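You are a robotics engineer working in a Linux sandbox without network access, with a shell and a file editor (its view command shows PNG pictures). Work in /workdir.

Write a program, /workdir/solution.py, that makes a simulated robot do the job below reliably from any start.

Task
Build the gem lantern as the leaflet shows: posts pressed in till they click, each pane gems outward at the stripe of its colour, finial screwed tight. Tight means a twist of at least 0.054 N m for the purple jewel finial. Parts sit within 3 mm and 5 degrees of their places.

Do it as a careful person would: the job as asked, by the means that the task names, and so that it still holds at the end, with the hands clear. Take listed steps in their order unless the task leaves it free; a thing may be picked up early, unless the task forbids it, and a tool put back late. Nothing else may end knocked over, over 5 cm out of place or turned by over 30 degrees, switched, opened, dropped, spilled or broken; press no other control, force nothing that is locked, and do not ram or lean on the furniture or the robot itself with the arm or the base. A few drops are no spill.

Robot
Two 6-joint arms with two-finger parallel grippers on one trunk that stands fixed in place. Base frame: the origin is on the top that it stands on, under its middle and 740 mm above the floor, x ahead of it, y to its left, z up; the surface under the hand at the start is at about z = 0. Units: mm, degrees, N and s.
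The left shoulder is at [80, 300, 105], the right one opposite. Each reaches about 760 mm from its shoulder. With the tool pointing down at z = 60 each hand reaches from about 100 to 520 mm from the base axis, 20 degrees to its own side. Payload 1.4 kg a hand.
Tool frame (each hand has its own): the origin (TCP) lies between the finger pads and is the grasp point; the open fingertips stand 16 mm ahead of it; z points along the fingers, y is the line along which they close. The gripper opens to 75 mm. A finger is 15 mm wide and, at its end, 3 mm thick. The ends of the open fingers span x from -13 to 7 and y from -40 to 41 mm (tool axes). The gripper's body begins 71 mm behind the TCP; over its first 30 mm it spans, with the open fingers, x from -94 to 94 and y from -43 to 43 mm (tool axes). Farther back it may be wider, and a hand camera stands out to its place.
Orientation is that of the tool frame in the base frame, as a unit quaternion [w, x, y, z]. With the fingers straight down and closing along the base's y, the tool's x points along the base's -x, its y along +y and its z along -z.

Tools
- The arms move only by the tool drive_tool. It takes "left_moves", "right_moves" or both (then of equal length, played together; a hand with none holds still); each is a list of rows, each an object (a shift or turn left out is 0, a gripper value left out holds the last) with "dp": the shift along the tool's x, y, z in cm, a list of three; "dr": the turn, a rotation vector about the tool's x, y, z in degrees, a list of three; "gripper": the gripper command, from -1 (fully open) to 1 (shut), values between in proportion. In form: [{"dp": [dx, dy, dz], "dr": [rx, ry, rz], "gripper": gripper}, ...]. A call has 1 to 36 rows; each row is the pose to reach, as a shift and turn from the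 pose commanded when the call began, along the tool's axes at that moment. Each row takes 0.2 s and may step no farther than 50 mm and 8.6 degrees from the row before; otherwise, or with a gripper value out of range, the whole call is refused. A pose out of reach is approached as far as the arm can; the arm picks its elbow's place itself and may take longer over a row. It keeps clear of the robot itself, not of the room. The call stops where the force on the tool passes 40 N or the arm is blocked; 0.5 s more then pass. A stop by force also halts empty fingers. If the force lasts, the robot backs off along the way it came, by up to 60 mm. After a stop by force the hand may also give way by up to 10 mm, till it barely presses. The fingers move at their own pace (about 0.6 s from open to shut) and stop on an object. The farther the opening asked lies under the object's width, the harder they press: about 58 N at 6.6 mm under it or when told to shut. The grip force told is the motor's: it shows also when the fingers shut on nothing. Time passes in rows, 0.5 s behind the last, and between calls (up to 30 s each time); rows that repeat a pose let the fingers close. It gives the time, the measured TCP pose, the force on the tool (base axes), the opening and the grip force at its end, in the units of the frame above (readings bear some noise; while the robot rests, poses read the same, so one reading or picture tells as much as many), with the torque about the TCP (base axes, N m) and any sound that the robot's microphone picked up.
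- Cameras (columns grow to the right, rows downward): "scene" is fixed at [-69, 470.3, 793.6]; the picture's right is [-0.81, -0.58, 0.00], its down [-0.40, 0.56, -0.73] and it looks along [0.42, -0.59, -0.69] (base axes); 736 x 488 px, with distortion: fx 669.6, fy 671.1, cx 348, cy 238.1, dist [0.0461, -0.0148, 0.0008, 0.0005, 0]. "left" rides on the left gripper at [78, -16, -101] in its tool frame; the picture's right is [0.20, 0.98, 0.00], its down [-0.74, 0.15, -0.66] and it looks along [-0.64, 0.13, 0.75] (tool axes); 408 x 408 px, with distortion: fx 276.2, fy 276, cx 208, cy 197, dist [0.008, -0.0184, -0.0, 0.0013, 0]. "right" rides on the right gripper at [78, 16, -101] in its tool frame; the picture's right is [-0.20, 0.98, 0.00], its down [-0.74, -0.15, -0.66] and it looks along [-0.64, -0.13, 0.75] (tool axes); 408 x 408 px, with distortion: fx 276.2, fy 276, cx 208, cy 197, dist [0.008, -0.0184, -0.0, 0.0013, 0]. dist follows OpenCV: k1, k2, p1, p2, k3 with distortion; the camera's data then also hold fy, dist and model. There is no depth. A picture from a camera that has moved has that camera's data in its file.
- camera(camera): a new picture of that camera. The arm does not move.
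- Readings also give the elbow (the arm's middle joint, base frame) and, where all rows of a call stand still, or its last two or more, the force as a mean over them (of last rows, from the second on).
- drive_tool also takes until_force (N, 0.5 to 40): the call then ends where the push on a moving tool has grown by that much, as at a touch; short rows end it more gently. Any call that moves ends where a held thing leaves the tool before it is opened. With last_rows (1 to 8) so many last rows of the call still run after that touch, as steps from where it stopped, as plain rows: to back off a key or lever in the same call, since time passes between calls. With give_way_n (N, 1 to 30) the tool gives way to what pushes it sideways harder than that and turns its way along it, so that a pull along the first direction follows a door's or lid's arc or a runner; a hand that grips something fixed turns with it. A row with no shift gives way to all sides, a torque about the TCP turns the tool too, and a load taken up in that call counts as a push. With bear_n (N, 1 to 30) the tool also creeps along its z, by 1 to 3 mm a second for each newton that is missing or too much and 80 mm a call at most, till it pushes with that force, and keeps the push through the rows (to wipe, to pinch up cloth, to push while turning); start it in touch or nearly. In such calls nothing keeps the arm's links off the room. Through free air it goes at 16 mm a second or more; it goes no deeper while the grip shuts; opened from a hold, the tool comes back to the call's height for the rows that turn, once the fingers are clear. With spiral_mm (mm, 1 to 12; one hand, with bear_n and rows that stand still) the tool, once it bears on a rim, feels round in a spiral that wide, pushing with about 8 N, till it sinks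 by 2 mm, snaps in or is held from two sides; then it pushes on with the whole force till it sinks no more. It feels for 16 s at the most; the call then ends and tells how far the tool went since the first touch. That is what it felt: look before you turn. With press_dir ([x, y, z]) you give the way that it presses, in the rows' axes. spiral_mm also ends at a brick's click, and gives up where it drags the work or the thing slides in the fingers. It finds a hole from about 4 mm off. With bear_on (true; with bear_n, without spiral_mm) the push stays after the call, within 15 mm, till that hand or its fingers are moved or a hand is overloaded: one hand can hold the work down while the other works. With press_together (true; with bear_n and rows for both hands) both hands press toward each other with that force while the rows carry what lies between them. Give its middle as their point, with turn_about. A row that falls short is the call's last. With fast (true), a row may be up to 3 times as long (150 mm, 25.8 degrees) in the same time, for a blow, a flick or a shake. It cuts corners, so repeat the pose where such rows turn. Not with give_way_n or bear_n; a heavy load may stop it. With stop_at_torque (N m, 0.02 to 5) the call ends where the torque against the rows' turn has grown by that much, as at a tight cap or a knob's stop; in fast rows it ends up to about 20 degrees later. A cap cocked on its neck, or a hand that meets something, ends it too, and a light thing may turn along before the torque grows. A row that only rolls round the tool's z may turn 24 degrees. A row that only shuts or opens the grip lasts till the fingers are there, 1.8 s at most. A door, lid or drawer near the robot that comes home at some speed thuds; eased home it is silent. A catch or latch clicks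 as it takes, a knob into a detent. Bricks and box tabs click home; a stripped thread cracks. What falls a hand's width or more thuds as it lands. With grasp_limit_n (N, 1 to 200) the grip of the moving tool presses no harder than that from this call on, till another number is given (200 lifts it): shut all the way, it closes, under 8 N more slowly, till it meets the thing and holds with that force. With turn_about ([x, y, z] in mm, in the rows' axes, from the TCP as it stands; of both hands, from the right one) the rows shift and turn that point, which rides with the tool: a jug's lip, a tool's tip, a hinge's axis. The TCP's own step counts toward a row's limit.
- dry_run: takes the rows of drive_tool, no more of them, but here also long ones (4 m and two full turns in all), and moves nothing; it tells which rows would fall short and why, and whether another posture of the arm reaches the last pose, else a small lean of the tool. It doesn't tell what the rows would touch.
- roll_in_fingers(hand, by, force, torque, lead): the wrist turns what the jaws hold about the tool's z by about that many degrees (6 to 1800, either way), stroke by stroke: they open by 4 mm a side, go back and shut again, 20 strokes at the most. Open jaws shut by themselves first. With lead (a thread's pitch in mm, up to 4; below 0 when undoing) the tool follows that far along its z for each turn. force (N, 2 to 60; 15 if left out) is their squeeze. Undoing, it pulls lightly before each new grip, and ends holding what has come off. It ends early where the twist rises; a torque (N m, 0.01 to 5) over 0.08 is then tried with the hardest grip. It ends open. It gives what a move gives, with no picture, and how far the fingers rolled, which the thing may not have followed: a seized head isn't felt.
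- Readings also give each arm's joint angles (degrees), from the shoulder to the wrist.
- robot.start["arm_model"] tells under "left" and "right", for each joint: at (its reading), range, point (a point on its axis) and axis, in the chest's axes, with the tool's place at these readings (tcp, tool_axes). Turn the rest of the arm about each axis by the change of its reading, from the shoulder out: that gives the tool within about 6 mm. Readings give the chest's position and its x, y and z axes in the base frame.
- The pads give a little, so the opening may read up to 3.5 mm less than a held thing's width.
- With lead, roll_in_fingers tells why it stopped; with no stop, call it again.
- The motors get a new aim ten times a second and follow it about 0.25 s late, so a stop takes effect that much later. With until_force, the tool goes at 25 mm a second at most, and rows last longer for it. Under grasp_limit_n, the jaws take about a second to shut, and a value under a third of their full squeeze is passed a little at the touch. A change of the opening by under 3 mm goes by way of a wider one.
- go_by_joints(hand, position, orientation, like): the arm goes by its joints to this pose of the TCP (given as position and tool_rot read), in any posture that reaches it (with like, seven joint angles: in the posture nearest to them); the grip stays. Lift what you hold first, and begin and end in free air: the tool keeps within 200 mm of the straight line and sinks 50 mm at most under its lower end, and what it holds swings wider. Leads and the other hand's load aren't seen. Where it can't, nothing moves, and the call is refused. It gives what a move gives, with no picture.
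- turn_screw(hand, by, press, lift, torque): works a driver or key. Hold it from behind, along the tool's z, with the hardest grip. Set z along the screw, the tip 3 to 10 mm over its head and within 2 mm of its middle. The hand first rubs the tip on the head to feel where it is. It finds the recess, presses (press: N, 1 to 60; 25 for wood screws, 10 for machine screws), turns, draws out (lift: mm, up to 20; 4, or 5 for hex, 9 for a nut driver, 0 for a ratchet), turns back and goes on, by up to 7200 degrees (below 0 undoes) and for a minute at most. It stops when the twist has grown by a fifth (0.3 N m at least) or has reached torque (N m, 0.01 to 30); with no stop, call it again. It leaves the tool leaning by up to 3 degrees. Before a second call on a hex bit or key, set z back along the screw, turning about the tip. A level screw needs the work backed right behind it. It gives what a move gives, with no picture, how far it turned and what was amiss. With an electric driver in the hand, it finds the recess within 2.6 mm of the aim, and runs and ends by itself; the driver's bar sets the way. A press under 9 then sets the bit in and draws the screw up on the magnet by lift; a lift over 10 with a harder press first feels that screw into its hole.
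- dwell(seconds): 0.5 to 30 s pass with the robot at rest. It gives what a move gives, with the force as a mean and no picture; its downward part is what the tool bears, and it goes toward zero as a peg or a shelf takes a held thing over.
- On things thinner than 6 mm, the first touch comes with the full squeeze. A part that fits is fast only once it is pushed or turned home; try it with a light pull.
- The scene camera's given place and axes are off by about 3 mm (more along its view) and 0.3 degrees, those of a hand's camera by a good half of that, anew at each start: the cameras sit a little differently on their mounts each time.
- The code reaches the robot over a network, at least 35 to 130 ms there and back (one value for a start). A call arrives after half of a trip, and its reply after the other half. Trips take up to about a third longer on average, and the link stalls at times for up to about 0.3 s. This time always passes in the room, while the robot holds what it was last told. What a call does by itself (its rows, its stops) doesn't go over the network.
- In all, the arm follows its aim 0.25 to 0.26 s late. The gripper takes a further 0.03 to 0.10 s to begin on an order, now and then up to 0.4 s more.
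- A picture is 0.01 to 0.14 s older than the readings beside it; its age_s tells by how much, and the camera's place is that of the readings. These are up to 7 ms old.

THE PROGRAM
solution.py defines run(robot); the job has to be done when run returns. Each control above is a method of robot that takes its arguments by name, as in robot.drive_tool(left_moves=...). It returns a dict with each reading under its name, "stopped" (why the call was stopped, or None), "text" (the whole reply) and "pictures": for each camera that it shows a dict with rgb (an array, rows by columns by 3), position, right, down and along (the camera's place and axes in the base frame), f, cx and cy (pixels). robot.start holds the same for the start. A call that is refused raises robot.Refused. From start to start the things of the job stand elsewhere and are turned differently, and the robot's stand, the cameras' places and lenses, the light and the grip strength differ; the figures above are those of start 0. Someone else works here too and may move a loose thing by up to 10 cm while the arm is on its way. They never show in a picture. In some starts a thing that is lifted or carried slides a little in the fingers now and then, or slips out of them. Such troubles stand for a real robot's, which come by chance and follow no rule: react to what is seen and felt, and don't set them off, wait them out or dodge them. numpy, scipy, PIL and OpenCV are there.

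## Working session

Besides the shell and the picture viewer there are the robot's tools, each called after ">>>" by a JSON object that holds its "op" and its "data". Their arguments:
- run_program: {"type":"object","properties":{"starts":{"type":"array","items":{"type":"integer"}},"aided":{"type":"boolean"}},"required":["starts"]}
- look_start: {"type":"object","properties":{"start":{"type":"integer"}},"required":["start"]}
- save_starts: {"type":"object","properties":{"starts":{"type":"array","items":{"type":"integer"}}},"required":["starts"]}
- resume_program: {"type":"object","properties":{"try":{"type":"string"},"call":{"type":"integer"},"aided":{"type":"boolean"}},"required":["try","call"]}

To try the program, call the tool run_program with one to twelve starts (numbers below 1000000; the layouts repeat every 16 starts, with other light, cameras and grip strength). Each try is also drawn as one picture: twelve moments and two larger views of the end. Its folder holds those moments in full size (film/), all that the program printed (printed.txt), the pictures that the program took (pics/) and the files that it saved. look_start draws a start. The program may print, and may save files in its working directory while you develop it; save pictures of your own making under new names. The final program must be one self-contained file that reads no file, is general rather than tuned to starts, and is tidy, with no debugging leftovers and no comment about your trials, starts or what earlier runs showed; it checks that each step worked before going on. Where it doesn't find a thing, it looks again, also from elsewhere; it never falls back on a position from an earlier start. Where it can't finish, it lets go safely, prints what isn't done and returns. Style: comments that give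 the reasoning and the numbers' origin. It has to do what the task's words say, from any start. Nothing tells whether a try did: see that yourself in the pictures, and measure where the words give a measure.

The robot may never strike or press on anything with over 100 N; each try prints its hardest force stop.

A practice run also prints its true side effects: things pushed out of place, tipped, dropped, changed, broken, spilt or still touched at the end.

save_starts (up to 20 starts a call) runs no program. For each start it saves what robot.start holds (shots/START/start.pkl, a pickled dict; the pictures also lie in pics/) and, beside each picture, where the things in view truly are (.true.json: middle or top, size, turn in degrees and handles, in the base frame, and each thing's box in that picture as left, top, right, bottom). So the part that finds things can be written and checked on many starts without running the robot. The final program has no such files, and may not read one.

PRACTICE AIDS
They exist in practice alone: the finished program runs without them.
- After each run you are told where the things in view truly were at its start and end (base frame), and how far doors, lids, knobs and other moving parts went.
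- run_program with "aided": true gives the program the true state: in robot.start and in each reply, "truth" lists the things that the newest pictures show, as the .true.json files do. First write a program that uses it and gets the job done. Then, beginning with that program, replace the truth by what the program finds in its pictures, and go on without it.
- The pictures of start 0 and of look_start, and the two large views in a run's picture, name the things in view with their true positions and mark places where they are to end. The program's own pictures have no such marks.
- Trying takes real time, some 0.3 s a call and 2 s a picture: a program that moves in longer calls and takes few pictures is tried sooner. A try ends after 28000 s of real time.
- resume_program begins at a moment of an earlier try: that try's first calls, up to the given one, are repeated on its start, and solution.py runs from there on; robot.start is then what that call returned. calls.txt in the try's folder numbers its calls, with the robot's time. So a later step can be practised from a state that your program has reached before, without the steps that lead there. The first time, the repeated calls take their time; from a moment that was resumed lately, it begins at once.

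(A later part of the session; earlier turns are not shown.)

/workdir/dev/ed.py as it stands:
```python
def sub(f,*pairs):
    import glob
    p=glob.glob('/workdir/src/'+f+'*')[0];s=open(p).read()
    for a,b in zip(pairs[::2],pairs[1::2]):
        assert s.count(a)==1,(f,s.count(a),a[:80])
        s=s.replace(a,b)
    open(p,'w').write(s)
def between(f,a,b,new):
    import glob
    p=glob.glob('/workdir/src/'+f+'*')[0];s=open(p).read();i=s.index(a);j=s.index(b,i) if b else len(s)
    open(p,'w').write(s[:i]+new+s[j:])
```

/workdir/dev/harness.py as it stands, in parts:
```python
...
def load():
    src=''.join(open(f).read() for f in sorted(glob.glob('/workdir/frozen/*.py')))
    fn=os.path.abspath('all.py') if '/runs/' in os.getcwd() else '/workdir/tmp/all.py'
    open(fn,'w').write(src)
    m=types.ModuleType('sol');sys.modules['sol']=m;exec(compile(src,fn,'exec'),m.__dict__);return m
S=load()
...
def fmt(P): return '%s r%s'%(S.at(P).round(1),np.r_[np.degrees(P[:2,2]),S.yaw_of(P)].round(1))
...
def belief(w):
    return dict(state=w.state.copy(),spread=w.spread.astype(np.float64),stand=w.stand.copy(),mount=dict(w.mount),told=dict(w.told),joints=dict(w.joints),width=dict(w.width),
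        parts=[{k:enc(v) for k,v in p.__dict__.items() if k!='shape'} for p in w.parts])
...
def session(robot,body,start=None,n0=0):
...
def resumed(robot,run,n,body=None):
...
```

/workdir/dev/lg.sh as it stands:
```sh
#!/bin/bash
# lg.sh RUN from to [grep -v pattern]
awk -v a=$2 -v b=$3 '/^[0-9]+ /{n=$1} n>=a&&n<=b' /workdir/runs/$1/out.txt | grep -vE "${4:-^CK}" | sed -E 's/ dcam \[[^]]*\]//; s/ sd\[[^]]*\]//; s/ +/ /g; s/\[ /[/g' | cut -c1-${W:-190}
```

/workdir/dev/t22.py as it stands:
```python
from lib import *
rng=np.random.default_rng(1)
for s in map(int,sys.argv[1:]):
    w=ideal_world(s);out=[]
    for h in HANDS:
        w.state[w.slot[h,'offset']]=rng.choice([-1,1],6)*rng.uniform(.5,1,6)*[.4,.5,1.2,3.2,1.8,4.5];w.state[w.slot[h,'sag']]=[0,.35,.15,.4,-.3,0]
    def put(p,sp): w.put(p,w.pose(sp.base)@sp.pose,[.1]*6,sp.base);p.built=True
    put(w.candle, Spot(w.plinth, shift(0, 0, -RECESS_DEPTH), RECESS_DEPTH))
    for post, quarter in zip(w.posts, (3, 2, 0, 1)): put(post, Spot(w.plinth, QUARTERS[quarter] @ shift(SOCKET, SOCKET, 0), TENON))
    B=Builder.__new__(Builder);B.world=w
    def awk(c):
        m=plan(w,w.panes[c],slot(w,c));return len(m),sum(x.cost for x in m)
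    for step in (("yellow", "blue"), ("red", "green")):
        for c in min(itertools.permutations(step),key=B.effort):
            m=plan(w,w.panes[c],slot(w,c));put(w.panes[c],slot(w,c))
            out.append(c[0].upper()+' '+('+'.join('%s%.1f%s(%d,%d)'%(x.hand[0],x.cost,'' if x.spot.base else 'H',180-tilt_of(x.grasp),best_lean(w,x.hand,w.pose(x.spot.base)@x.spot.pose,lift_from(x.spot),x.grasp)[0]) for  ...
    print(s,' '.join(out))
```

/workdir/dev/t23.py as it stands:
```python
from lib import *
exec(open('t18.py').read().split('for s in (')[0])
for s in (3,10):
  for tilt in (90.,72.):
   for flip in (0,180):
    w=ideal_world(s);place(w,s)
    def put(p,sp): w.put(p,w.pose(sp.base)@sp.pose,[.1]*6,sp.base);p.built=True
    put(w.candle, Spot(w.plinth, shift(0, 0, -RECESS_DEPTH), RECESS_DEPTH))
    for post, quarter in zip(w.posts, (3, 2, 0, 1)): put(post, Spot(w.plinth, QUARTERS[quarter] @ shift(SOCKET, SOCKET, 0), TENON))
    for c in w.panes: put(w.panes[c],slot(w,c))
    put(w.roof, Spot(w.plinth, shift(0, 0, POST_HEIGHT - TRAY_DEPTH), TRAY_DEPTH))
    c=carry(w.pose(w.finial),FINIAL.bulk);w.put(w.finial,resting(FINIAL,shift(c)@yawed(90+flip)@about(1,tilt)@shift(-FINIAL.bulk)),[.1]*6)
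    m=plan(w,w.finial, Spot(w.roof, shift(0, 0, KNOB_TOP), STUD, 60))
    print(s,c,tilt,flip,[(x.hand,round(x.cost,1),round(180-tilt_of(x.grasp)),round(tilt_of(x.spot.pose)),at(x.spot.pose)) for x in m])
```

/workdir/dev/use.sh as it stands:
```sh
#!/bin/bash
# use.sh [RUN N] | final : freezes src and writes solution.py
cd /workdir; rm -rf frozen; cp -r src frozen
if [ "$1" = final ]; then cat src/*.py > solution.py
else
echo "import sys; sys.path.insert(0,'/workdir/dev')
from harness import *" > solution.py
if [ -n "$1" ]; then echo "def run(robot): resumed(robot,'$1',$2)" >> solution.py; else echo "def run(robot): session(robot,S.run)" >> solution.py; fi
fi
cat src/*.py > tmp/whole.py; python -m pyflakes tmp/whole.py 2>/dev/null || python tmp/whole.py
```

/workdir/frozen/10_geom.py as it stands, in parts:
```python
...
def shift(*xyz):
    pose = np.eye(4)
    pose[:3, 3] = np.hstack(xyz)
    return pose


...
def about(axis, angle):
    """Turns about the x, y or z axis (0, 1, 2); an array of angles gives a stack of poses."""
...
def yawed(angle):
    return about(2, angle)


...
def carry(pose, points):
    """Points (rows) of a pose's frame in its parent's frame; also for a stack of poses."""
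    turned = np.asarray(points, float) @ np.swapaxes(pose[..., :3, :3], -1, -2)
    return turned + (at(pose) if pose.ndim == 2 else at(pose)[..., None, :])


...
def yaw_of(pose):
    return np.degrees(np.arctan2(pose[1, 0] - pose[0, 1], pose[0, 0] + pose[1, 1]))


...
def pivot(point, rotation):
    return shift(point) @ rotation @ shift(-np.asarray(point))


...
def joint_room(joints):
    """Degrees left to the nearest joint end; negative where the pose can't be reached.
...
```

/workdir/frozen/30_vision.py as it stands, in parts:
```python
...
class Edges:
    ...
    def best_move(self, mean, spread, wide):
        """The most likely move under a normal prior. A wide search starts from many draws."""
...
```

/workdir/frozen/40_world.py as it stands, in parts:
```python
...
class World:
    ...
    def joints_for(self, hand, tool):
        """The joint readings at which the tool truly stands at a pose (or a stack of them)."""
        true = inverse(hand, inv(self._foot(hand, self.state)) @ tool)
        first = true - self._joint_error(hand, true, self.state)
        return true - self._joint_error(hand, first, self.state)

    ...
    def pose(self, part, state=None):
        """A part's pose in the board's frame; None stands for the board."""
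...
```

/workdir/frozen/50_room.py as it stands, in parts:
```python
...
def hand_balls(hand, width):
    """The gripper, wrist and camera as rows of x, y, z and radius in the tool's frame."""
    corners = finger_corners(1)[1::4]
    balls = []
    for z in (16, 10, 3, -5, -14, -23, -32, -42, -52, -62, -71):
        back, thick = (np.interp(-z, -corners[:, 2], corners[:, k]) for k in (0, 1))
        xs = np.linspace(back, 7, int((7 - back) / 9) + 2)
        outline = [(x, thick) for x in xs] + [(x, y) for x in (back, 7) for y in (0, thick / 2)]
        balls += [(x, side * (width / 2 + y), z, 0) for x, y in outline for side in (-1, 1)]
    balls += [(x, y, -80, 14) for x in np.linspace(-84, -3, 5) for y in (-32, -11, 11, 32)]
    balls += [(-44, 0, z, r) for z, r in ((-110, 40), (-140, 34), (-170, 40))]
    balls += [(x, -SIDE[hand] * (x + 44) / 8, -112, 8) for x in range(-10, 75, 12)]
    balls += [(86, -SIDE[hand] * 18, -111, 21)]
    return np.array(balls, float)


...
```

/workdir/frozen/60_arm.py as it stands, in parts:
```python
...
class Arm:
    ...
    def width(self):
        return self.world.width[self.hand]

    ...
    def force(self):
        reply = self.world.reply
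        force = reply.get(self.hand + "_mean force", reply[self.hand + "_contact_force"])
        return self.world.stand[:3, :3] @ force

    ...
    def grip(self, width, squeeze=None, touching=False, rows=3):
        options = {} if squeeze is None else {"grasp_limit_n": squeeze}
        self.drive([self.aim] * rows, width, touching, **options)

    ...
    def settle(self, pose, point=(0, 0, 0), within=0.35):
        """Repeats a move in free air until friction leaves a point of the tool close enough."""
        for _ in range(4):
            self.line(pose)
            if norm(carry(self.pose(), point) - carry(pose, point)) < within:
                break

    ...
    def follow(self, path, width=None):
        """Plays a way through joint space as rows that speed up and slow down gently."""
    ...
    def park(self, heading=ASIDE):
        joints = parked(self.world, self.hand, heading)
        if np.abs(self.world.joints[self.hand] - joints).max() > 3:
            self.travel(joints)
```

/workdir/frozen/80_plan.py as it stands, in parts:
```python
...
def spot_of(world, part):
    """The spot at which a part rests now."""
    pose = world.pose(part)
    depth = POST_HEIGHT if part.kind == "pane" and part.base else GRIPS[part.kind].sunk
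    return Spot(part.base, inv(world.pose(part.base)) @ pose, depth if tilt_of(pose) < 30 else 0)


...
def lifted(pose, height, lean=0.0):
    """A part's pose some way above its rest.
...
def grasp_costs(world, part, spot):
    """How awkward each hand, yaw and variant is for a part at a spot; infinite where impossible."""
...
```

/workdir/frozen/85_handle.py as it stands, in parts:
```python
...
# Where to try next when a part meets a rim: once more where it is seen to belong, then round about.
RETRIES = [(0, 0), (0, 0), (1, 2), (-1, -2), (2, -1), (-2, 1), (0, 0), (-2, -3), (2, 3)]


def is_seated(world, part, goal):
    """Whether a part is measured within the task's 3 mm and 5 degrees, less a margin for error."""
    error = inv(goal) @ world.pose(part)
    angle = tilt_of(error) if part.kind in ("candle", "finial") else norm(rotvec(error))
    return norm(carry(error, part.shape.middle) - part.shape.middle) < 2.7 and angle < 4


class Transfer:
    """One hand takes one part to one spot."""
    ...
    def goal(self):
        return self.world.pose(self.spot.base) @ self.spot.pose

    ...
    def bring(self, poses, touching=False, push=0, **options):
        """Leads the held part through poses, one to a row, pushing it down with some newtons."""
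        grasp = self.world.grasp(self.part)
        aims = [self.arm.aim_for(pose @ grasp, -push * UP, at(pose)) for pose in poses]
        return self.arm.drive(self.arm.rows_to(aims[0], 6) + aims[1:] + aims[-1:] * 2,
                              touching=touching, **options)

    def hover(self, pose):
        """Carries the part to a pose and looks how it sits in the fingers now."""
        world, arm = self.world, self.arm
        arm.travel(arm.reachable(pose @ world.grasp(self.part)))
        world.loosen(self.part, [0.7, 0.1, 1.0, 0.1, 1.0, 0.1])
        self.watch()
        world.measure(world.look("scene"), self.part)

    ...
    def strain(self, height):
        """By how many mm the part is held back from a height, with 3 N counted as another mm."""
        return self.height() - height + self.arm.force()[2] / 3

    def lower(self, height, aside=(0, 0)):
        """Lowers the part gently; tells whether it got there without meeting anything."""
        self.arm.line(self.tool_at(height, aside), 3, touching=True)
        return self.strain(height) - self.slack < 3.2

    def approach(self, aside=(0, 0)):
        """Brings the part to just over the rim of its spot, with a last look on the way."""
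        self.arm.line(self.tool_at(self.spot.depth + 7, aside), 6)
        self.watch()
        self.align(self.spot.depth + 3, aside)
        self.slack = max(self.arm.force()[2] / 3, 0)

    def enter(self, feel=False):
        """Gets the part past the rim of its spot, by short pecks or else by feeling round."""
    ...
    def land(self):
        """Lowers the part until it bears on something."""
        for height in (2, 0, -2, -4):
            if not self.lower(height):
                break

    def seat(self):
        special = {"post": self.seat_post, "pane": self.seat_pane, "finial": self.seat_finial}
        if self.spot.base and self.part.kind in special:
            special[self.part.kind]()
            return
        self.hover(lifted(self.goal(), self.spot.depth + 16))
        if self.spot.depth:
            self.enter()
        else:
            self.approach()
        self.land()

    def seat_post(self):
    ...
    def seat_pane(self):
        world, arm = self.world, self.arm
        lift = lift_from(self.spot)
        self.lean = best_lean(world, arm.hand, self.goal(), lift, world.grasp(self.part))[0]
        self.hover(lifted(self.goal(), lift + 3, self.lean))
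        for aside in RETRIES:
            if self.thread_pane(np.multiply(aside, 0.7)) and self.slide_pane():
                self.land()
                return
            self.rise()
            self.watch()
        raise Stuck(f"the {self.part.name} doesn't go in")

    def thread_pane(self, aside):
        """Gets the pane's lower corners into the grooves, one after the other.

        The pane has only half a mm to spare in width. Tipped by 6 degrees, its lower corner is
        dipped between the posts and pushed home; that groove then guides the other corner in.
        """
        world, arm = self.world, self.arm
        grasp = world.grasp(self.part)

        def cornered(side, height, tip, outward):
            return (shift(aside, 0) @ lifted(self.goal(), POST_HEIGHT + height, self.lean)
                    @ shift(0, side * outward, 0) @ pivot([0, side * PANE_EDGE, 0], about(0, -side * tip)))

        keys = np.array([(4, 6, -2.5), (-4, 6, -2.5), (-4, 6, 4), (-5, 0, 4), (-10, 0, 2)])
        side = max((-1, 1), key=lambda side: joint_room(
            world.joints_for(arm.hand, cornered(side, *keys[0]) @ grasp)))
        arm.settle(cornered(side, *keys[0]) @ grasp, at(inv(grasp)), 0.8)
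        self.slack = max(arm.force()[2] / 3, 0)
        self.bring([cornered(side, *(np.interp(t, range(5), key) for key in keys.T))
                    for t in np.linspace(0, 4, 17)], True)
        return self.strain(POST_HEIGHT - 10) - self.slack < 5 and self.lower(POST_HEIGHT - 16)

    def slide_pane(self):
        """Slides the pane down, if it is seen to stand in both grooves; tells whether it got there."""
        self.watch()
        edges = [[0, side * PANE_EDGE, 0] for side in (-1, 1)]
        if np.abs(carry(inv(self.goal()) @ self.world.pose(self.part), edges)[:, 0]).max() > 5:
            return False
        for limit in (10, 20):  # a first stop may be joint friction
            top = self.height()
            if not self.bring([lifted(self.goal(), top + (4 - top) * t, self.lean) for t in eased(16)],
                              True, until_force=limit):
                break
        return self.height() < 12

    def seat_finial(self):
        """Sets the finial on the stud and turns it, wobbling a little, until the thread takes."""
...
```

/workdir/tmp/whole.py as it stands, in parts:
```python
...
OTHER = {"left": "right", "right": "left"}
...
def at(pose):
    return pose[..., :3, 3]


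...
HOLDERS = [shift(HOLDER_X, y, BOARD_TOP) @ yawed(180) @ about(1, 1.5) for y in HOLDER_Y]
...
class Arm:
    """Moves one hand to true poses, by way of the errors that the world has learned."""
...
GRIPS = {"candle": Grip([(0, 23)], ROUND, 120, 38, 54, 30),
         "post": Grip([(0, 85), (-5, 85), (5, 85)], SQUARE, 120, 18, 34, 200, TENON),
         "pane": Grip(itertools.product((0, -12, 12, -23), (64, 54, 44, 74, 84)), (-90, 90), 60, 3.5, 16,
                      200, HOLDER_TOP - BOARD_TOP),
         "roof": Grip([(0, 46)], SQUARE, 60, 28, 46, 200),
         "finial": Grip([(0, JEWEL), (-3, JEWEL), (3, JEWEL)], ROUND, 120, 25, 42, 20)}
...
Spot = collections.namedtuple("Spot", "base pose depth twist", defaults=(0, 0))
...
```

```bash
cd /workdir/dev && cat > e32.py <<'E'
from ed import *
sub('50','''    balls += [(x, y, -80, 14) for x in np.linspace(-84, -3, 5) for y in (-32, -11, 11, 32)]
''','''    # The body's rear edge gets 6 mm extra: it swings that far when a held part sits 3 degrees askew.
    balls += [(x, y, -80, 14 + 6 * (x < -80)) for x in np.linspace(-84, -3, 5) for y in (-32, -11, 11, 32)]
''')
sub('85','''RETRIES = [(0, 0), (0, 0), (1, 2), (-1, -2), (2, -1), (-2, 1), (0, 0), (-2, -3), (2, 3)]
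''','''RETRIES = [(0, 0), (0, 0), (1, 2), (-1, -2), (2, -1), (-2, 1), (0, 0), (-1.5, -3), (1.5, 3), (3, 0), (-3, 0)]
''','''    error = inv(goal) @ world.pose(part)
''','''    error = inv(goal) @ world.pose(part)
    if part.kind == "pane":  # its top shows best, and with that in both grooves, all of it is
        corners = np.array([[0, side * PANE_EDGE, PANE_HEIGHT] for side in (-1, 1)])
        return np.abs(carry(error, corners) - corners)[:, ::2].max() < 2.7
''','''        special = {"post": self.seat_post, "pane": self.seat_pane, "finial": self.seat_finial}
        if self.spot.base and self.part.kind in special:
            special[self.part.kind]()
            return
        self.hover(lifted(self.goal(), self.spot.depth + 16))
        if self.spot.depth:
            self.enter()
        else:
            self.approach()
        self.land()
''','''        if self.part.kind == "post" and self.spot.base:
            self.seat_post()
        elif self.part.kind == "pane" and self.spot.depth:
            self.seat_pane()
        elif self.spot.twist:
            self.seat_finial()
        else:
            self.hover(lifted(self.goal(), self.spot.depth + 16))
            if self.spot.depth:
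                self.enter()
            else:
                self.approach()
            self.land()
''','self.thread_pane(np.multiply(aside, 0.7)) and','self.thread_pane(aside) and')
between('85','    def thread_pane(self','    def slide_pane(','''    def thread_pane(self, aside):
        """Gets the pane's lower corners into two grooves, one after the other.

        The pane has only half a mm to spare in width. Tipped by 6 degrees, its lower corner is
        dipped into its groove and pushed home; that groove then guides the other corner in.
        A holder has no funnels, so there the other corner is also swung to and fro over its groove.
        """
        world, arm, depth = self.world, self.arm, self.spot.depth
        grasp = world.grasp(self.part)
        inward, sway = (2.5, 0) if self.spot.base else (4, 3)

        def cornered(side, height, tip, outward, swing):
            return (lifted(self.goal(), depth + height, self.lean)
                    @ shift(aside[0], 0.6 * aside[1] + side * outward, 0)
                    @ pivot([0, side * PANE_EDGE, 0], yawed(swing) @ about(0, -side * tip)))

        def through(*keys):
            steps = np.vstack([np.linspace(*pair, 5)[1:] for pair in itertools.pairwise(keys)])
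            poses = [cornered(side, *step) for step in steps]
            self.bring(poses, True)
            return self.strain(at(poses[-1])[2] - at(self.goal())[2]) - self.slack

        over, dipped, home = (4, 6, -inward, 0), (-4.5, 6, -inward, 0), (-4.5, 6, 4, 0)
        side = max((-1, 1), key=lambda side: joint_room(
            world.joints_for(arm.hand, cornered(side, *over) @ grasp)))
        arm.settle(cornered(side, *over) @ grasp, at(inv(grasp)), 0.8)
        self.slack = max(arm.force()[2] / 3, 0)
        if through(over, dipped) > 3.2:
            return False
        swings = [(-5, 1.5 - k, 4, sway * (-1)**k) for k in range(4)] if sway else [(-5, 0, 4, 0)]
        return through(dipped, home, *swings, (-10, 0, 2, 0)) < 5 and self.lower(depth - 16)

''')
E
python --version; python e32.py && (python t22.py 0 1 3 4 5 6 13 & python t18.py; wait; python t23.py) | sed 's/np.float64//g; s/array//g; s/  */ /g'; grep -n "^CK\|PLAN" ../runs/021_start2/out.txt | tail -12 | head -4
```

```text
Python 3.13.15
0 Y r1.4(15,0) B l0.7H(0,0)+r2.9(35,-3) R r2.7(5,9) G r1.1(20,0)
1 Y r1.7(20,-3) B l1.0H(0,0)+r3.6(35,-9) G r1.2(20,0) R r0.8H(5,0)+r2.3(20,9)
3 Y l0.9H(0,0)+l2.3(25,9) B l4.2(30,-9) R r1.4(15,3) G r1.1(20,0)
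4 Y l1.1(20,0) B l1.3(20,-3) R r1.9(25,6) G r0.7H(5,0)+r2.1(25,6)
5 Y l1.2(20,0) B l1.5(20,-3) R r1.5(25,0) G r2.9(15,9)
6 Y l1.1(20,0) B l1.3(20,-3) R r2.3(35,0) G l1.6(15,-3)
13 B l2.5(25,-9) Y l0.5H(0,0)+l1.5(20,6) R r1.6(20,3) G r1.5(20,3)
1 r0.6 r0.6 r0.6 r0.8 r0.9 B l1.0(0,72,-9)+r4.0(35,80,-9) Y r1.6(15,71,-3) R r3.6(0,52,9) G r1.1(20,71,0) r0.7 r1.4 screw right 25 [ 73. -32.] 7s
3 r0.6 r0.7 r1.0 l1.2 l0.7 B l2.4(25,71,-9)+r1.7(25,71,-3) Y r3.9(25,91,-3) R r1.6(15,61,3) G r1.2(20,71,0) r1.0 r3.6 screw right 30 [ 98. -22.] 8s
4 l0.7 l0.7 l0.6 l0.6 l0.5 B l1.6(20,71,-6) Y l1.2(20,71,0) G r1.2(0,72,-9)+r1.9(25,71,6) R r1.9(25,71,6) l1.2 l2.4 screw left 30 [ 21. -99.] 8s
5 r0.7 l0.9 l0.6 l0.6 l0.5 B l1.6(25,71,-3) Y l1.4(20,71,0) G r3.0(10,61,9) R r1.4(20,71,3) r1.2 r1.8 screw left 25 [ 7. -98.] 5s
6 r1.1 l0.6 l0.6 l0.6 l0.5 B l1.5(20,71,-6) Y l1.2(20,71,0) R r2.3(35,80,0) G l1.7(20,81,-3) l0.9 l2.1 screw left 25 [ 15. -90.] 5s
7 r0.7 r0.6 r0.6 r0.8 r0.9 B l1.0(0,72,-9)+r4.0(35,80,-9) Y r1.6(15,71,-3) R r3.6(0,52,9) G r1.1(20,71,0) r0.7 r1.4 screw right 25 [ 73. -32.] 7s
10 r0.6 r0.6 r0.6 r0.8 r0.9 B l1.0(0,72,-9)+r4.0(35,80,-9) Y r1.6(15,71,-3) R r3.6(0,52,9) G r1.1(20,71,0) r0.7 r1.8+r3.3 screw right 25 [ 73. -32.] 10s
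11 r2.9 r0.6 r0.6 r0.8 r0.9 B l1.0(0,72,-9)+r4.0(35,80,-9) Y r1.6(15,71,-3) R r3.6(0,52,9) G r1.1(20,71,0) r1.0 r1.4 screw right 25 [ 73. -32.] 7s
12 l0.6 l0.9 l0.6 l0.6 l0.5 B l1.6(25,71,-3) Y l1.4(20,71,0) G r3.0(10,61,9) R r1.4(20,71,3) r1.2 r2.0 screw left 25 [ 7. -98.] 5s
13 r0.6 r1.0 l1.0 l0.9 l0.6 Y l3.9(10,51,9) B l2.6(25,71,-9) R r1.3(20,71,0) G r1.3(20,71,0) r1.0 ? screw right 25 [97. -8.] 5s
14 r0.6 r0.7 r1.0 l1.2 l0.7 B l2.4(25,71,-9)+r1.7(25,71,-3) Y r3.9(25,91,-3) R r1.6(15,61,3) G r1.2(20,71,0) r0.9 r1.4 screw right 30 [ 98. -22.] 9s
3 [ -46.5 -476.84 12. ] 90.0 0 [('right', (1.2), 75, 90, ([ -20. , -139.5, 21. ])), ('right', (2.9), 50, 0, ([ 0., 0., 54.]))]
3 [ -46.5 -476.84 12. ] 90.0 180 [('right', (1.2), 105, 90, ([-177.75, 149.75, 12. ])), ('left', (3.3), 65, 0, ([ 0., 0., 54.]))]
3 [ -46.5 -476.84 12. ] 72.0 0 [('right', (1.1), 55, 72, ([ -20. , -140.5 , 17.08])), ('right', (2.1), 40, 0, ([ 0., 0., 54.]))]
3 [ -46.5 -476.84 12. ] 72.0 180 [('right', (1.1), 90, 72, ([-176.88, 150.25, 8.08])), ('left', (2.2), 45, 0, ([ 0., 0., 54.]))]
10 [ -13.53 -478.55 12. ] 90.0 0 [('right', (1.5), 75, 90, ([ -2.25, -149.75, 21. ])), ('right', (3.0), 50, 0, ([ 0., 0., 54.]))]
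10 [ -13.53 -478.55 12. ] 90.0 180 [('right', (1.4), 105, 90, ([-177.75, 270.25, 12. ])), ('right', (3.3), 65, 0, ([ 0., 0., 54.]))]
10 [ -13.53 -478.55 12. ] 72.0 0 [('right', (1.1), 55, 72, ([ -3.12, -150.25, 17.08])), ('right', (2.1), 35, 0, ([ 0., 0., 54.]))]
10 [ -13.53 -478.55 12. ] 72.0 180 [('right', (1.3), 90, 72, ([-176.88, 269.75, 8.08])), ('right', (2.1), 45, 0, ([ 0., 0., 54.]))]
381:CK 175
382:PLAN yellow pane [('right', 1.4, 15)]
448:CK 201
449:PLAN blue pane [('left', 1.0, 0), ('right', 2.8, 35)]
```

```bash
cd /workdir && dev/use.sh && cat > solution.py <<'E'
import sys; sys.path.insert(0,'/workdir/dev')
from harness import *
def body(rec,B):
    w=B.world;rng=np.random.default_rng(3);th=S.Transfer.thread_pane
    def th2(T,aside):
        r=th(T,np.add(aside,err));print('! thread',aside,r);return r
    S.Transfer.thread_pane=th2
    for k,(c,i) in enumerate([('blue',0)]*4+[('green',2)]*2+[('red',3)]*2):
        err=rng.uniform(-1,1,2)*[1,4] if k else np.zeros(2)
        p=w.panes[c];here=S.spot_of(w,p)
        sp=S.Spot(None,S.shift(S.at(S.HOLDERS[i]))@S.yawed(180*round(S.yaw_of(here.pose)/180+1)),22)
        m=S.best_move(p,S.grasp_costs(w,p,here),S.grasp_costs(w,p,sp),sp)
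        print('! TEST',c,err,m.hand,m.cost)
        if not np.isfinite(m.cost): continue
        B.arms[S.OTHER[m.hand]].park();S.Transfer(w,B.arms[m.hand],p,m).run()
def run(robot): resumed(robot,'021_start2',201,body)
E
```

```text
(no output)
```

>>> {"op": "resume_program", "data": {"try": "021_start2", "call": 201, "aided": true}}

```text
start 2: the program ran to its end; ended at 812 s after 242 calls; force stops 0; side effects: none; picture: runs/022_start2/film.png
truly, at the start (base frame, mm): battery candle middle [421.0, -270.0, 38.0], turned 31.0 degrees; blue gem pane middle [403.0, 105.0, 58.0], turned -90.0 degrees; yellow gem pane middle [403.0, -15.0, 58.0], turned -90.0 degrees; green gem pane middle [403.0, -395.0, 58.0], turned -90.0 degrees; red gem pane middle [403.0, -515.0, 58.0], turned -90.0 degrees; black lantern roof middle [302.0, -390.0, 40.0], turned -81.0 degrees; grooved corner post middle [260.0, 110.0, 70.0], turned -90.0 degrees; grooved corner post middle [260.0, 60.0, 70.0], turned -90.0 degrees; grooved corner post middle [260.0, 10.0, 70.0], turned -90.0 degrees; grooved corner post middle [260.0, -40.0, 70.0], turned -90.0 degrees; purple jewel finial middle [301.0, -552.0, 25.0], turned -172.0 degrees; white washing basket middle [415.0, 340.0, 30.0], turned -90.0 degrees; pink t-shirt middle [314.0, 335.0, 36.0], its own corners (two of the hem, then the upper outer ends) [[307.0, 399.0, 5.0], [294.0, 367.0, 6.0], [333.0, 257.0, 5.0], [282.0, 413.0, 6.0]], the middle of its top edge [346.0, 394.0, 37.0], 20% lying open; yellow t-shirt middle [558.0, 335.0, 36.0], its own corners (two of the hem, then the upper outer ends) [[551.0, 399.0, 5.0], [538.0, 367.0, 6.0], [577.0, 257.0, 5.0], [526.0, 413.0, 6.0]], the middle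 of its top edge [590.0, 394.0, 37.0], 20% lying open; black lantern plinth middle [310.0, -205.0, 21.0], turned -90.0 degrees; lantern project board middle [345.0, -205.0, 16.0], turned -90.0 degrees
truly, at the end (base frame, mm): battery candle middle [310.0, -206.0, 54.0], turned 123.0 degrees; blue gem pane middle [404.0, 106.0, 58.0], turned -90.0 degrees; yellow gem pane middle [311.0, -160.0, 82.0], turned 179.0 degrees; green gem pane middle [404.0, -395.0, 58.0], turned -90.0 degrees; red gem pane middle [403.0, -516.0, 58.0], turned -90.0 degrees; black lantern roof middle [302.0, -390.0, 40.0], turned -81.0 degrees; grooved corner post middle [265.0, -161.0, 77.0], turned 0.0 degrees; grooved corner post middle [355.0, -161.0, 77.0], turned -1.0 degrees; grooved corner post middle [265.0, -251.0, 77.0], turned 179.0 degrees; grooved corner post middle [355.0, -251.0, 77.0], turned -180.0 degrees; purple jewel finial middle [301.0, -552.0, 25.0], turned -172.0 degrees; pink t-shirt middle [314.0, 335.0, 36.0], its own corners (two of the hem, then the upper outer ends) [[307.0, 399.0, 5.0], [294.0, 367.0, 6.0], [333.0, 257.0, 5.0], [282.0, 413.0, 6.0]], the middle of its top edge [346.0, 394.0, 37.0], 20% lying open; black lantern plinth middle [310.0, -206.0, 21.0], turned -90.0 degrees; lantern project board middle [345.0, -205.0, 16.0], turned -90.0 degrees; white washing basket middle [415.0, 340.0, 30.0], turned -90.0 degrees; gem lantern leaflet middle [628.0, -157.0, 133.0], turned -84.0 degrees
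calls 443 real 711 cpu 9
```

```bash
cd /workdir && grep -E "^!|strain at (1[0-9]|2[0-9])\.|STOP" runs/022*/out.txt | cut -c1-110 | sed 's/  */ /g'
```

```text
! TEST blue [0. 0.] left 0.9937652053070993
 strain at 21.6: 0.6 slack 0.1 [-0.1 -4.6 22.1]
 strain at 12.0: 1.0 slack 0.1 [ 0.4 -0.3 12.9]
! thread (0, 0) True
! TEST blue [-0.8 -2.1] left 1.0351937113201553
 strain at 21.6: -0.7 slack 0.0 [ 0.5 2.5 20.7]
 strain at 12.0: 0.1 slack 0.0 [ 0.1 -0.5 12.2]
! thread (0, 0) True
! TEST blue [0.6 0.7] left 1.1735307500281014
 strain at 21.6: -0.1 slack 0.0 [ 1. -2.9 21.4]
 strain at 12.0: 1.1 slack 0.0 [ 0.5 0. 13. ]
! thread (0, 0) True
! TEST blue [-0.8 -0.5] left 1.1889577619388034
 strain at 21.6: 6.3 slack 0.0 [-0.4 3.2 25.3]
! thread (0, 0) False
 strain at 21.6: 7.1 slack 0.2 [ 0.2 2.9 25.4]
! thread (0, 0) False
 strain at 21.6: 7.5 slack 0.0 [-0.2 4.7 25.7]
! thread (1, 2) False
 strain at 21.6: 0.9 slack 0.0 [-2.8 2.8 22.5]
 strain at 12.0: 0.1 slack 0.0 [-2.5 -2.2 11.9]
! thread (-1, -2) True
! TEST green [-0. -2.7] right 0.5142429490898239
 strain at 21.6: -0.7 slack 0.0 [-0.1 -5.1 20.8]
 strain at 12.0: -0.1 slack 0.0 [ 0.3 1.2 11.8]
! thread (0, 0) True
! TEST green [ 0.5 -3.1] right 0.4631630102422676
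 strain at 21.6: 0.0 slack 0.0 [ 0.7 2.6 21.5]
 strain at 12.0: -0.4 slack 0.0 [ 0.3 -1.5 11.5]
! thread (0, 0) True
! TEST red [-0.2 0.1] right 1.2791879662752845
 strain at 21.6: 0.5 slack 0.0 [ 0.8 -3.3 22.4]
 strain at 12.0: 0.8 slack 0.0 [ 1.1 1.7 12.7]
! thread (0, 0) True
! TEST red [-0.1 0.7] right 1.3382121522486632
 strain at 21.6: 6.2 slack 0.1 [ 0.9 2.6 25.3]
! thread (0, 0) False
 strain at 21.6: 0.5 slack 0.3 [ 0.2 4.6 22.1]
 strain at 12.0: 1.4 slack 0.3 [-0.7 -1.2 13.9]
! thread (0, 0) True
```

```bash
cd /workdir && cat >> dev/harness.py <<'E'
def with_drops(names,seed=0):
    """test aid: opens the gripper once on the way for each of these parts"""
    todo=set(names);follow=S.Arm.follow
    def f(arm,path,width=None):
        p=arm.load()
        if p and p.name in todo:
            todo.discard(p.name);rng=np.random.default_rng([seed,len(todo),int(abs(arm.world.state).sum()*1000)])
            t=rng.uniform(0.05,1);k=max(int(len(path)*t),3);follow(arm,path[:k]);print('! TESTDROP',p.name,round(t,2),fmt(arm.world.pose(p)))
            arm.grip(S.GRIPS[p.kind].width+14);arm.grip(0,rows=6)
        return follow(arm,path,width)
    S.Arm.follow=f
E
dev/use.sh && cat > solution.py <<'E'
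import sys; sys.path.insert(0,'/workdir/dev')
from harness import *
def run(robot):
    k=int(abs(robot.start['left_position'][2])*10)%4+1
    with_drops(['candle',f'post {k}','roof','finial']);session(robot,S.run)
E
```

```text
(no output)
```

>>> {"op": "run_program", "data": {"starts": [32,37,45,38], "aided": true}}

```text
start 32: the program ran to its end; ended at 750 s after 405 calls; force stops 4, the hardest at 44 N; side effects: none; picture: runs/023_start32/film.png
truly, at the start (base frame, mm): battery candle middle [415.0, -174.0, 38.0], turned 106.0 degrees; blue gem pane middle [403.0, 105.0, 58.0], turned -90.0 degrees; yellow gem pane middle [403.0, -15.0, 58.0], turned -90.0 degrees; green gem pane middle [403.0, -395.0, 58.0], turned -90.0 degrees; red gem pane middle [403.0, -515.0, 58.0], turned -90.0 degrees; black lantern roof middle [219.0, -448.0, 40.0], turned -41.0 degrees; grooved corner post middle [260.0, 110.0, 70.0], turned -90.0 degrees; grooved corner post middle [260.0, 60.0, 70.0], turned -90.0 degrees; grooved corner post middle [260.0, 10.0, 70.0], turned -90.0 degrees; grooved corner post middle [260.0, -40.0, 70.0], turned -90.0 degrees; purple jewel finial middle [236.0, -593.0, 25.0], turned 171.0 degrees; white washing basket middle [415.0, 340.0, 30.0], turned -90.0 degrees; pink t-shirt middle [314.0, 335.0, 36.0], its own corners (two of the hem, then the upper outer ends) [[307.0, 399.0, 5.0], [294.0, 367.0, 6.0], [333.0, 257.0, 5.0], [282.0, 413.0, 6.0]], the middle of its top edge [346.0, 394.0, 37.0], 20% lying open; black lantern plinth middle [310.0, -205.0, 21.0], turned -90.0 degrees; lantern project board middle [345.0, -205.0, 16.0], turned -90.0 degrees; yellow t-shirt middle [558.0, 335.0, 36.0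], its own corners (two of the hem, then the upper outer ends) [[551.0, 399.0, 5.0], [538.0, 367.0, 6.0], [577.0, 257.0, 5.0], [526.0, 413.0, 6.0]], the middle of its top edge [590.0, 394.0, 37.0], 20% lying open
truly, at the end (base frame, mm): battery candle middle [309.0, -205.0, 54.0], turned 82.0 degrees; blue gem pane middle [355.0, -204.0, 82.0], turned 90.0 degrees; yellow gem pane middle [310.0, -159.0, 82.0], turned 179.0 degrees; red gem pane middle [264.0, -205.0, 82.0], turned -90.0 degrees; black lantern roof middle [350.0, -240.0, 158.0], turned -31.0 degrees; grooved corner post middle [265.0, -160.0, 77.0], turned -180.0 degrees; grooved corner post middle [355.0, -160.0, 77.0], turned 0.0 degrees; grooved corner post middle [265.0, -250.0, 77.0], turned 179.0 degrees; pink t-shirt middle [314.0, 335.0, 36.0], its own corners (two of the hem, then the upper outer ends) [[307.0, 399.0, 5.0], [294.0, 367.0, 6.0], [333.0, 257.0, 5.0], [282.0, 413.0, 6.0]], the middle of its top edge [346.0, 394.0, 37.0], 20% lying open; black lantern plinth middle [310.0, -205.0, 21.0], turned -90.0 degrees; white washing basket middle [415.0, 340.0, 30.0], turned -90.0 degrees; lantern project board middle [345.0, -205.0, 16.0], turned -90.0 degrees; yellow t-shirt middle [558.0, 335.0, 36.0], its own corners (two of the hem, then the upper outer ends) [[551.0, 399.0, 5.0], [538.0, 367.0, 6.0], [577.0, 257.0, 5.0], [526.0, 413.0, 6.0]], the middle of its top edge [590.0, 394.0, 37.0], 20% lying open
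63 Lost the candle; looking for it
105 Lost the post 1; looking for it
376 Lost the roof; looking for it
386 The right hand was stopped on its way
392 The right hand was stopped on its way
398 The right hand was stopped on its way
404 The right hand was stopped on its way
404 Gave up: the right hand was stopped on its way
405 Not done: roof, finial
calls 405 real 846 cpu 46

start 37: the program ran to its end; ended at 852 s after 301 calls; force stops 0; side effects: none; picture: runs/023_start37/film.png
truly, at the start (base frame, mm): battery candle middle [300.0, -109.0, 38.0], turned 178.0 degrees; blue gem pane middle [403.0, 355.0, 58.0], turned -90.0 degrees; yellow gem pane middle [403.0, 235.0, 58.0], turned -90.0 degrees; green gem pane middle [403.0, -145.0, 58.0], turned -90.0 degrees; red gem pane middle [403.0, -265.0, 58.0], turned -90.0 degrees; black lantern roof middle [277.0, -227.0, 40.0], turned 93.0 degrees; grooved corner post middle [260.0, 360.0, 70.0], turned -90.0 degrees; grooved corner post middle [260.0, 310.0, 70.0], turned -90.0 degrees; grooved corner post middle [260.0, 260.0, 70.0], turned -90.0 degrees; grooved corner post middle [260.0, 210.0, 70.0], turned -90.0 degrees; purple jewel finial middle [314.0, -338.0, 25.0], turned -116.0 degrees; lantern project board middle [345.0, 45.0, 16.0], turned -90.0 degrees; black lantern plinth middle [310.0, 45.0, 21.0], turned -90.0 degrees; white washing basket middle [415.0, 590.0, 30.0], turned -90.0 degrees; pink t-shirt middle [314.0, 585.0, 36.0], its own corners (two of the hem, then the upper outer ends) [[307.0, 649.0, 5.0], [294.0, 617.0, 6.0], [333.0, 507.0, 5.0], [282.0, 663.0, 6.0]], the middle of its top edge [346.0, 644.0, 37.0], 20% lying open; gem lantern leaflet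 middle [614.0, 45.0, 133.0], turned -86.0 degrees
truly, at the end (base frame, mm): battery candle middle [318.0, 8.0, 62.0], turned -161.0 degrees; blue gem pane middle [403.0, 355.0, 58.0], turned -90.0 degrees; yellow gem pane middle [403.0, 235.0, 58.0], turned -90.0 degrees; green gem pane middle [403.0, -145.0, 58.0], turned -90.0 degrees; red gem pane middle [403.0, -265.0, 58.0], turned -90.0 degrees; black lantern roof middle [277.0, -227.0, 40.0], turned 93.0 degrees; grooved corner post middle [260.0, 360.0, 70.0], turned -90.0 degrees; grooved corner post middle [260.0, 310.0, 70.0], turned -90.0 degrees; grooved corner post middle [260.0, 260.0, 70.0], turned -90.0 degrees; grooved corner post middle [260.0, 210.0, 70.0], turned -90.0 degrees; purple jewel finial middle [314.0, -338.0, 25.0], turned -116.0 degrees; pink t-shirt middle [314.0, 585.0, 36.0], its own corners (two of the hem, then the upper outer ends) [[307.0, 649.0, 5.0], [294.0, 617.0, 6.0], [333.0, 507.0, 5.0], [282.0, 663.0, 6.0]], the middle of its top edge [346.0, 644.0, 37.0], 20% lying open; white washing basket middle [415.0, 590.0, 30.0], turned -90.0 degrees
56 Lost the candle; looking for it
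112 The candle is nowhere to be seen
180 The candle is nowhere to be seen
244 The candle is nowhere to be seen
300 The candle is nowhere to be seen
300 Gave up: the candle is nowhere to be seen
301 Not done: candle, post 1, post 2, post 3, post 4, blue pane, yellow pane, red pane, green pane, roof, finial
calls 301 real 833 cpu 129

start 45: the program ran to its end; ended at 893 s after 326 calls; force stops 0; side effects: none; picture: runs/023_start45/film.png
truly, at the start (base frame, mm): battery candle middle [234.0, -187.0, 38.0], turned 142.0 degrees; blue gem pane middle [403.0, 255.0, 58.0], turned -90.0 degrees; yellow gem pane middle [403.0, 135.0, 58.0], turned -90.0 degrees; green gem pane middle [403.0, -245.0, 58.0], turned -90.0 degrees; red gem pane middle [403.0, -365.0, 58.0], turned -90.0 degrees; black lantern roof middle [239.0, -346.0, 40.0], turned 17.0 degrees; grooved corner post middle [260.0, 260.0, 70.0], turned -90.0 degrees; grooved corner post middle [260.0, 210.0, 70.0], turned -90.0 degrees; grooved corner post middle [260.0, 160.0, 70.0], turned -90.0 degrees; grooved corner post middle [260.0, 110.0, 70.0], turned -90.0 degrees; white washing basket middle [415.0, 490.0, 30.0], turned -90.0 degrees; pink t-shirt middle [314.0, 485.0, 36.0], its own corners (two of the hem, then the upper outer ends) [[307.0, 549.0, 5.0], [294.0, 517.0, 6.0], [333.0, 407.0, 5.0], [282.0, 563.0, 6.0]], the middle of its top edge [346.0, 544.0, 37.0], 20% lying open; yellow t-shirt middle [558.0, 485.0, 36.0], its own corners (two of the hem, then the upper outer ends) [[551.0, 549.0, 5.0], [538.0, 517.0, 6.0], [577.0, 407.0, 5.0], [526.0, 563.0, 6.0]], the middle of its top edge [590.0, 544.0, 37.0], 20% lying open; black lantern plinth middle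 [310.0, -55.0, 21.0], turned -90.0 degrees; lantern project board middle [345.0, -55.0, 16.0], turned -90.0 degrees; gem lantern leaflet middle [598.0, 8.0, 133.0], turned -91.0 degrees
truly, at the end (base frame, mm): battery candle middle [308.0, -90.0, 62.0], turned 106.0 degrees; blue gem pane middle [403.0, 255.0, 58.0], turned -90.0 degrees; yellow gem pane middle [403.0, 135.0, 58.0], turned -90.0 degrees; green gem pane middle [403.0, -245.0, 58.0], turned -90.0 degrees; red gem pane middle [403.0, -365.0, 58.0], turned -90.0 degrees; black lantern roof middle [239.0, -346.0, 40.0], turned 17.0 degrees; grooved corner post middle [260.0, 260.0, 70.0], turned -90.0 degrees; grooved corner post middle [260.0, 210.0, 70.0], turned -90.0 degrees; grooved corner post middle [260.0, 160.0, 70.0], turned -90.0 degrees; grooved corner post middle [260.0, 110.0, 70.0], turned -90.0 degrees; purple jewel finial middle [303.0, -501.0, 16.0], turned 171.0 degrees; pink t-shirt middle [314.0, 485.0, 36.0], its own corners (two of the hem, then the upper outer ends) [[307.0, 549.0, 5.0], [294.0, 517.0, 6.0], [333.0, 407.0, 5.0], [282.0, 563.0, 6.0]], the middle of its top edge [346.0, 544.0, 37.0], 20% lying open; white washing basket middle [415.0, 490.0, 30.0], turned -90.0 degrees; black lantern plinth middle [310.0, -55.0, 21.0], turned -90.0 degrees
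63 Lost the candle; looking for it
130 The candle is nowhere to be seen
197 The candle is nowhere to be seen
258 The candle is nowhere to be seen
325 The candle is nowhere to be seen
325 Gave up: the candle is nowhere to be seen
326 Not done: candle, post 1, post 2, post 3, post 4, blue pane, yellow pane, red pane, green pane, roof, finial
calls 326 real 862 cpu 136

start 38: the program ran to its end; ended at 803 s after 298 calls; force stops 0; side effects: none; picture: runs/023_start38/film.png
truly, at the start (base frame, mm): battery candle middle [406.0, -172.0, 38.0], turned 97.0 degrees; blue gem pane middle [353.0, 455.0, 58.0], turned -90.0 degrees; yellow gem pane middle [353.0, 335.0, 58.0], turned -90.0 degrees; green gem pane middle [353.0, -45.0, 58.0], turned -90.0 degrees; red gem pane middle [353.0, -165.0, 58.0], turned -90.0 degrees; black lantern roof middle [243.0, -51.0, 40.0], turned -107.0 degrees; grooved corner post middle [210.0, 460.0, 70.0], turned -90.0 degrees; grooved corner post middle [210.0, 410.0, 70.0], turned -90.0 degrees; grooved corner post middle [210.0, 360.0, 70.0], turned -90.0 degrees; grooved corner post middle [210.0, 310.0, 70.0], turned -90.0 degrees; purple jewel finial middle [243.0, -247.0, 25.0], turned -46.0 degrees; pink t-shirt middle [264.0, 685.0, 36.0], its own corners (two of the hem, then the upper outer ends) [[257.0, 749.0, 5.0], [244.0, 717.0, 6.0], [283.0, 607.0, 5.0], [232.0, 763.0, 6.0]], the middle of its top edge [296.0, 744.0, 37.0], 20% lying open; white washing basket middle [365.0, 690.0, 30.0], turned -90.0 degrees; yellow t-shirt middle [508.0, 685.0, 36.0], its own corners (two of the hem, then the upper outer ends) [[501.0, 749.0, 5.0], [488.0, 717.0, 6.0], [527.0, 607.0, 5.0], [476.0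, 763.0, 6.0]], the middle of its top edge [540.0, 744.0, 37.0], 20% lying open; black lantern plinth middle [260.0, 145.0, 21.0], turned -90.0 degrees; lantern project board middle [295.0, 145.0, 16.0], turned -90.0 degrees
truly, at the end (base frame, mm): battery candle middle [264.0, 202.0, 52.0], turned -3.0 degrees; blue gem pane middle [353.0, 455.0, 58.0], turned -90.0 degrees; yellow gem pane middle [353.0, 335.0, 58.0], turned -90.0 degrees; green gem pane middle [353.0, -45.0, 58.0], turned -90.0 degrees; red gem pane middle [353.0, -165.0, 58.0], turned -90.0 degrees; black lantern roof middle [243.0, -51.0, 40.0], turned -107.0 degrees; grooved corner post middle [210.0, 460.0, 70.0], turned -90.0 degrees; grooved corner post middle [210.0, 410.0, 70.0], turned -90.0 degrees; grooved corner post middle [210.0, 360.0, 70.0], turned -90.0 degrees; grooved corner post middle [210.0, 310.0, 70.0], turned -90.0 degrees; purple jewel finial middle [243.0, -247.0, 25.0], turned -46.0 degrees; black lantern plinth middle [260.0, 145.0, 21.0], turned -90.0 degrees; lantern project board middle [295.0, 145.0, 16.0], turned -90.0 degrees; pink t-shirt middle [264.0, 685.0, 36.0], its own corners (two of the hem, then the upper outer ends) [[257.0, 749.0, 5.0], [244.0, 717.0, 6.0], [283.0, 607.0, 5.0], [232.0, 763.0, 6.0]], the middle of its top edge [296.0, 744.0, 37.0], 20% lying open
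93 The finial is nowhere to be seen
152 The finial is nowhere to be seen
174 Lost the candle; looking for it
236 The candle is nowhere to be seen
297 The candle is nowhere to be seen
297 Gave up: the candle is nowhere to be seen
298 Not done: candle, post 1, post 2, post 3, post 4, blue pane, yellow pane, red pane, green pane, roof, finial
calls 298 real 785 cpu 88
```

```bash
cd /workdir && W=150 dev/lg.sh 023_start38 33 93 'board [01]|^CK|plinth [01]|follow' | head -70; cd dev; python show.py 023_start38 34:43 s=1.2 c=3 raw
```

```text
33 PIC right check_loose_parts>find>examine>close_ups>look_at>look
 fits candle [146.6 -317.4 26.7] [(34.8, 0.91, 1), (27.1, 0.91, 3), (13.2, 0.91, 1)]
35 PIC right check_loose_parts>find>examine>close_ups>look_at>look
 candle 0.89 [148.7 -313.1 5.1] r[-0.3 -0.4 2.3] 
EXAMINED candle True [146. -317.1 8.7] r[1.8 -0.9 -2.6] [148.7 -313.1 5.1] r[-0.3 -0.4 2.3]
37 PIC scene check_loose_parts>find>sightings>sweep
 fits finial [-15.4 -393. 25. ] [(26.1, 0.92, 2), (24.9, 0.87, 2), (24.3, 0.86, 2)]
39 PIC right check_loose_parts>find>examine>close_ups>look_at>look
 fits finial [-16.6 -392.7 29.5] [(40.4, 0.86, 3), (37.8, 0.83, 2), (36.0, 0.86, 3)]
41 PIC right check_loose_parts>find>examine>close_ups>look_at>look
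43 PIC right check_loose_parts>find>examine>close_ups>look_at>look
 fits finial [-16.6 -392.7 29.5] [(40.3, 0.82, 2), (36.2, 0.85, 2), (35.1, 0.81, 1)]
EXAMINED finial False [-15.9 -392.8 9. ] r[-2. 0.4 23.2] 
46 PIC scene check_loose_parts>find>sightings>sweep
 fits finial [-15.4 -393. 25. ] [(23.8, 0.87, 1), (23.2, 0.86, 2), (22.6, 0.78, 1)]
48 PIC scene check_loose_parts>find>sightings>sweep
 fits finial [-15.4 -393. 25. ] [(25.9, 0.79, 37), (24.7, 0.9, 2), (23.4, 0.87, 1)]
51 PIC right check_loose_parts>find>sightings>survey>look_at>look
53 PIC right check_loose_parts>find>sightings>survey>look_at>look
55 PIC right check_loose_parts>find>sightings>survey>look_at>look
58 PIC left check_loose_parts>find>sightings>survey>look_at>look
60 PIC left check_loose_parts>find>sightings>survey>look_at>look
 fits finial [-12.4 -405. 25. ] [(30.2, 0.98, 3), (26.5, 0.97, 3), (26.3, 0.93, 3)]
62 PIC left check_loose_parts>find>sightings>survey>look_at>look
65 PIC right check_loose_parts>find>sightings>survey>look_at>look
68 PIC left check_loose_parts>find>sightings>survey>look_at>look
 fits finial [-15.4 -399. 25. ] [(37.3, 0.91, 2), (34.5, 0.91, 3), (27.0, 0.87, 1)]
71 PIC right check_loose_parts>find>sightings>survey>look_at>look
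74 PIC left check_loose_parts>find>sightings>survey>look_at>look
76 PIC left check_loose_parts>find>sightings>survey>look_at>look
 fits finial [-12.4 -399. 25. ] [(46.3, 1.0, 3), (34.9, 0.98, 2), (33.7, 1.0, 5)]
79 PIC right check_loose_parts>find>sightings>survey>look_at>look
82 PIC left check_loose_parts>find>sightings>survey>look_at>look
84 PIC left check_loose_parts>find>sightings>survey>look_at>look
86 PIC left check_loose_parts>find>sightings>survey>look_at>look
88 PIC left check_loose_parts>find>sightings>survey>look_at>look
 fits finial [-9.4 -408. 25. ] [(51.4, 0.91, 3), (47.1, 0.87, 2), (22.9, 0.86, 3)]
90 PIC left check_loose_parts>find>sightings>survey>look_at>look
 fits finial [-9.4 -402. 25. ] [(58.0, 0.99, 3), (53.9, 0.97, 3), (36.2, 0.95, 4)]
93 PIC right check_loose_parts>find>sightings>survey>look_at>look
! The finial is nowhere to be seen
```

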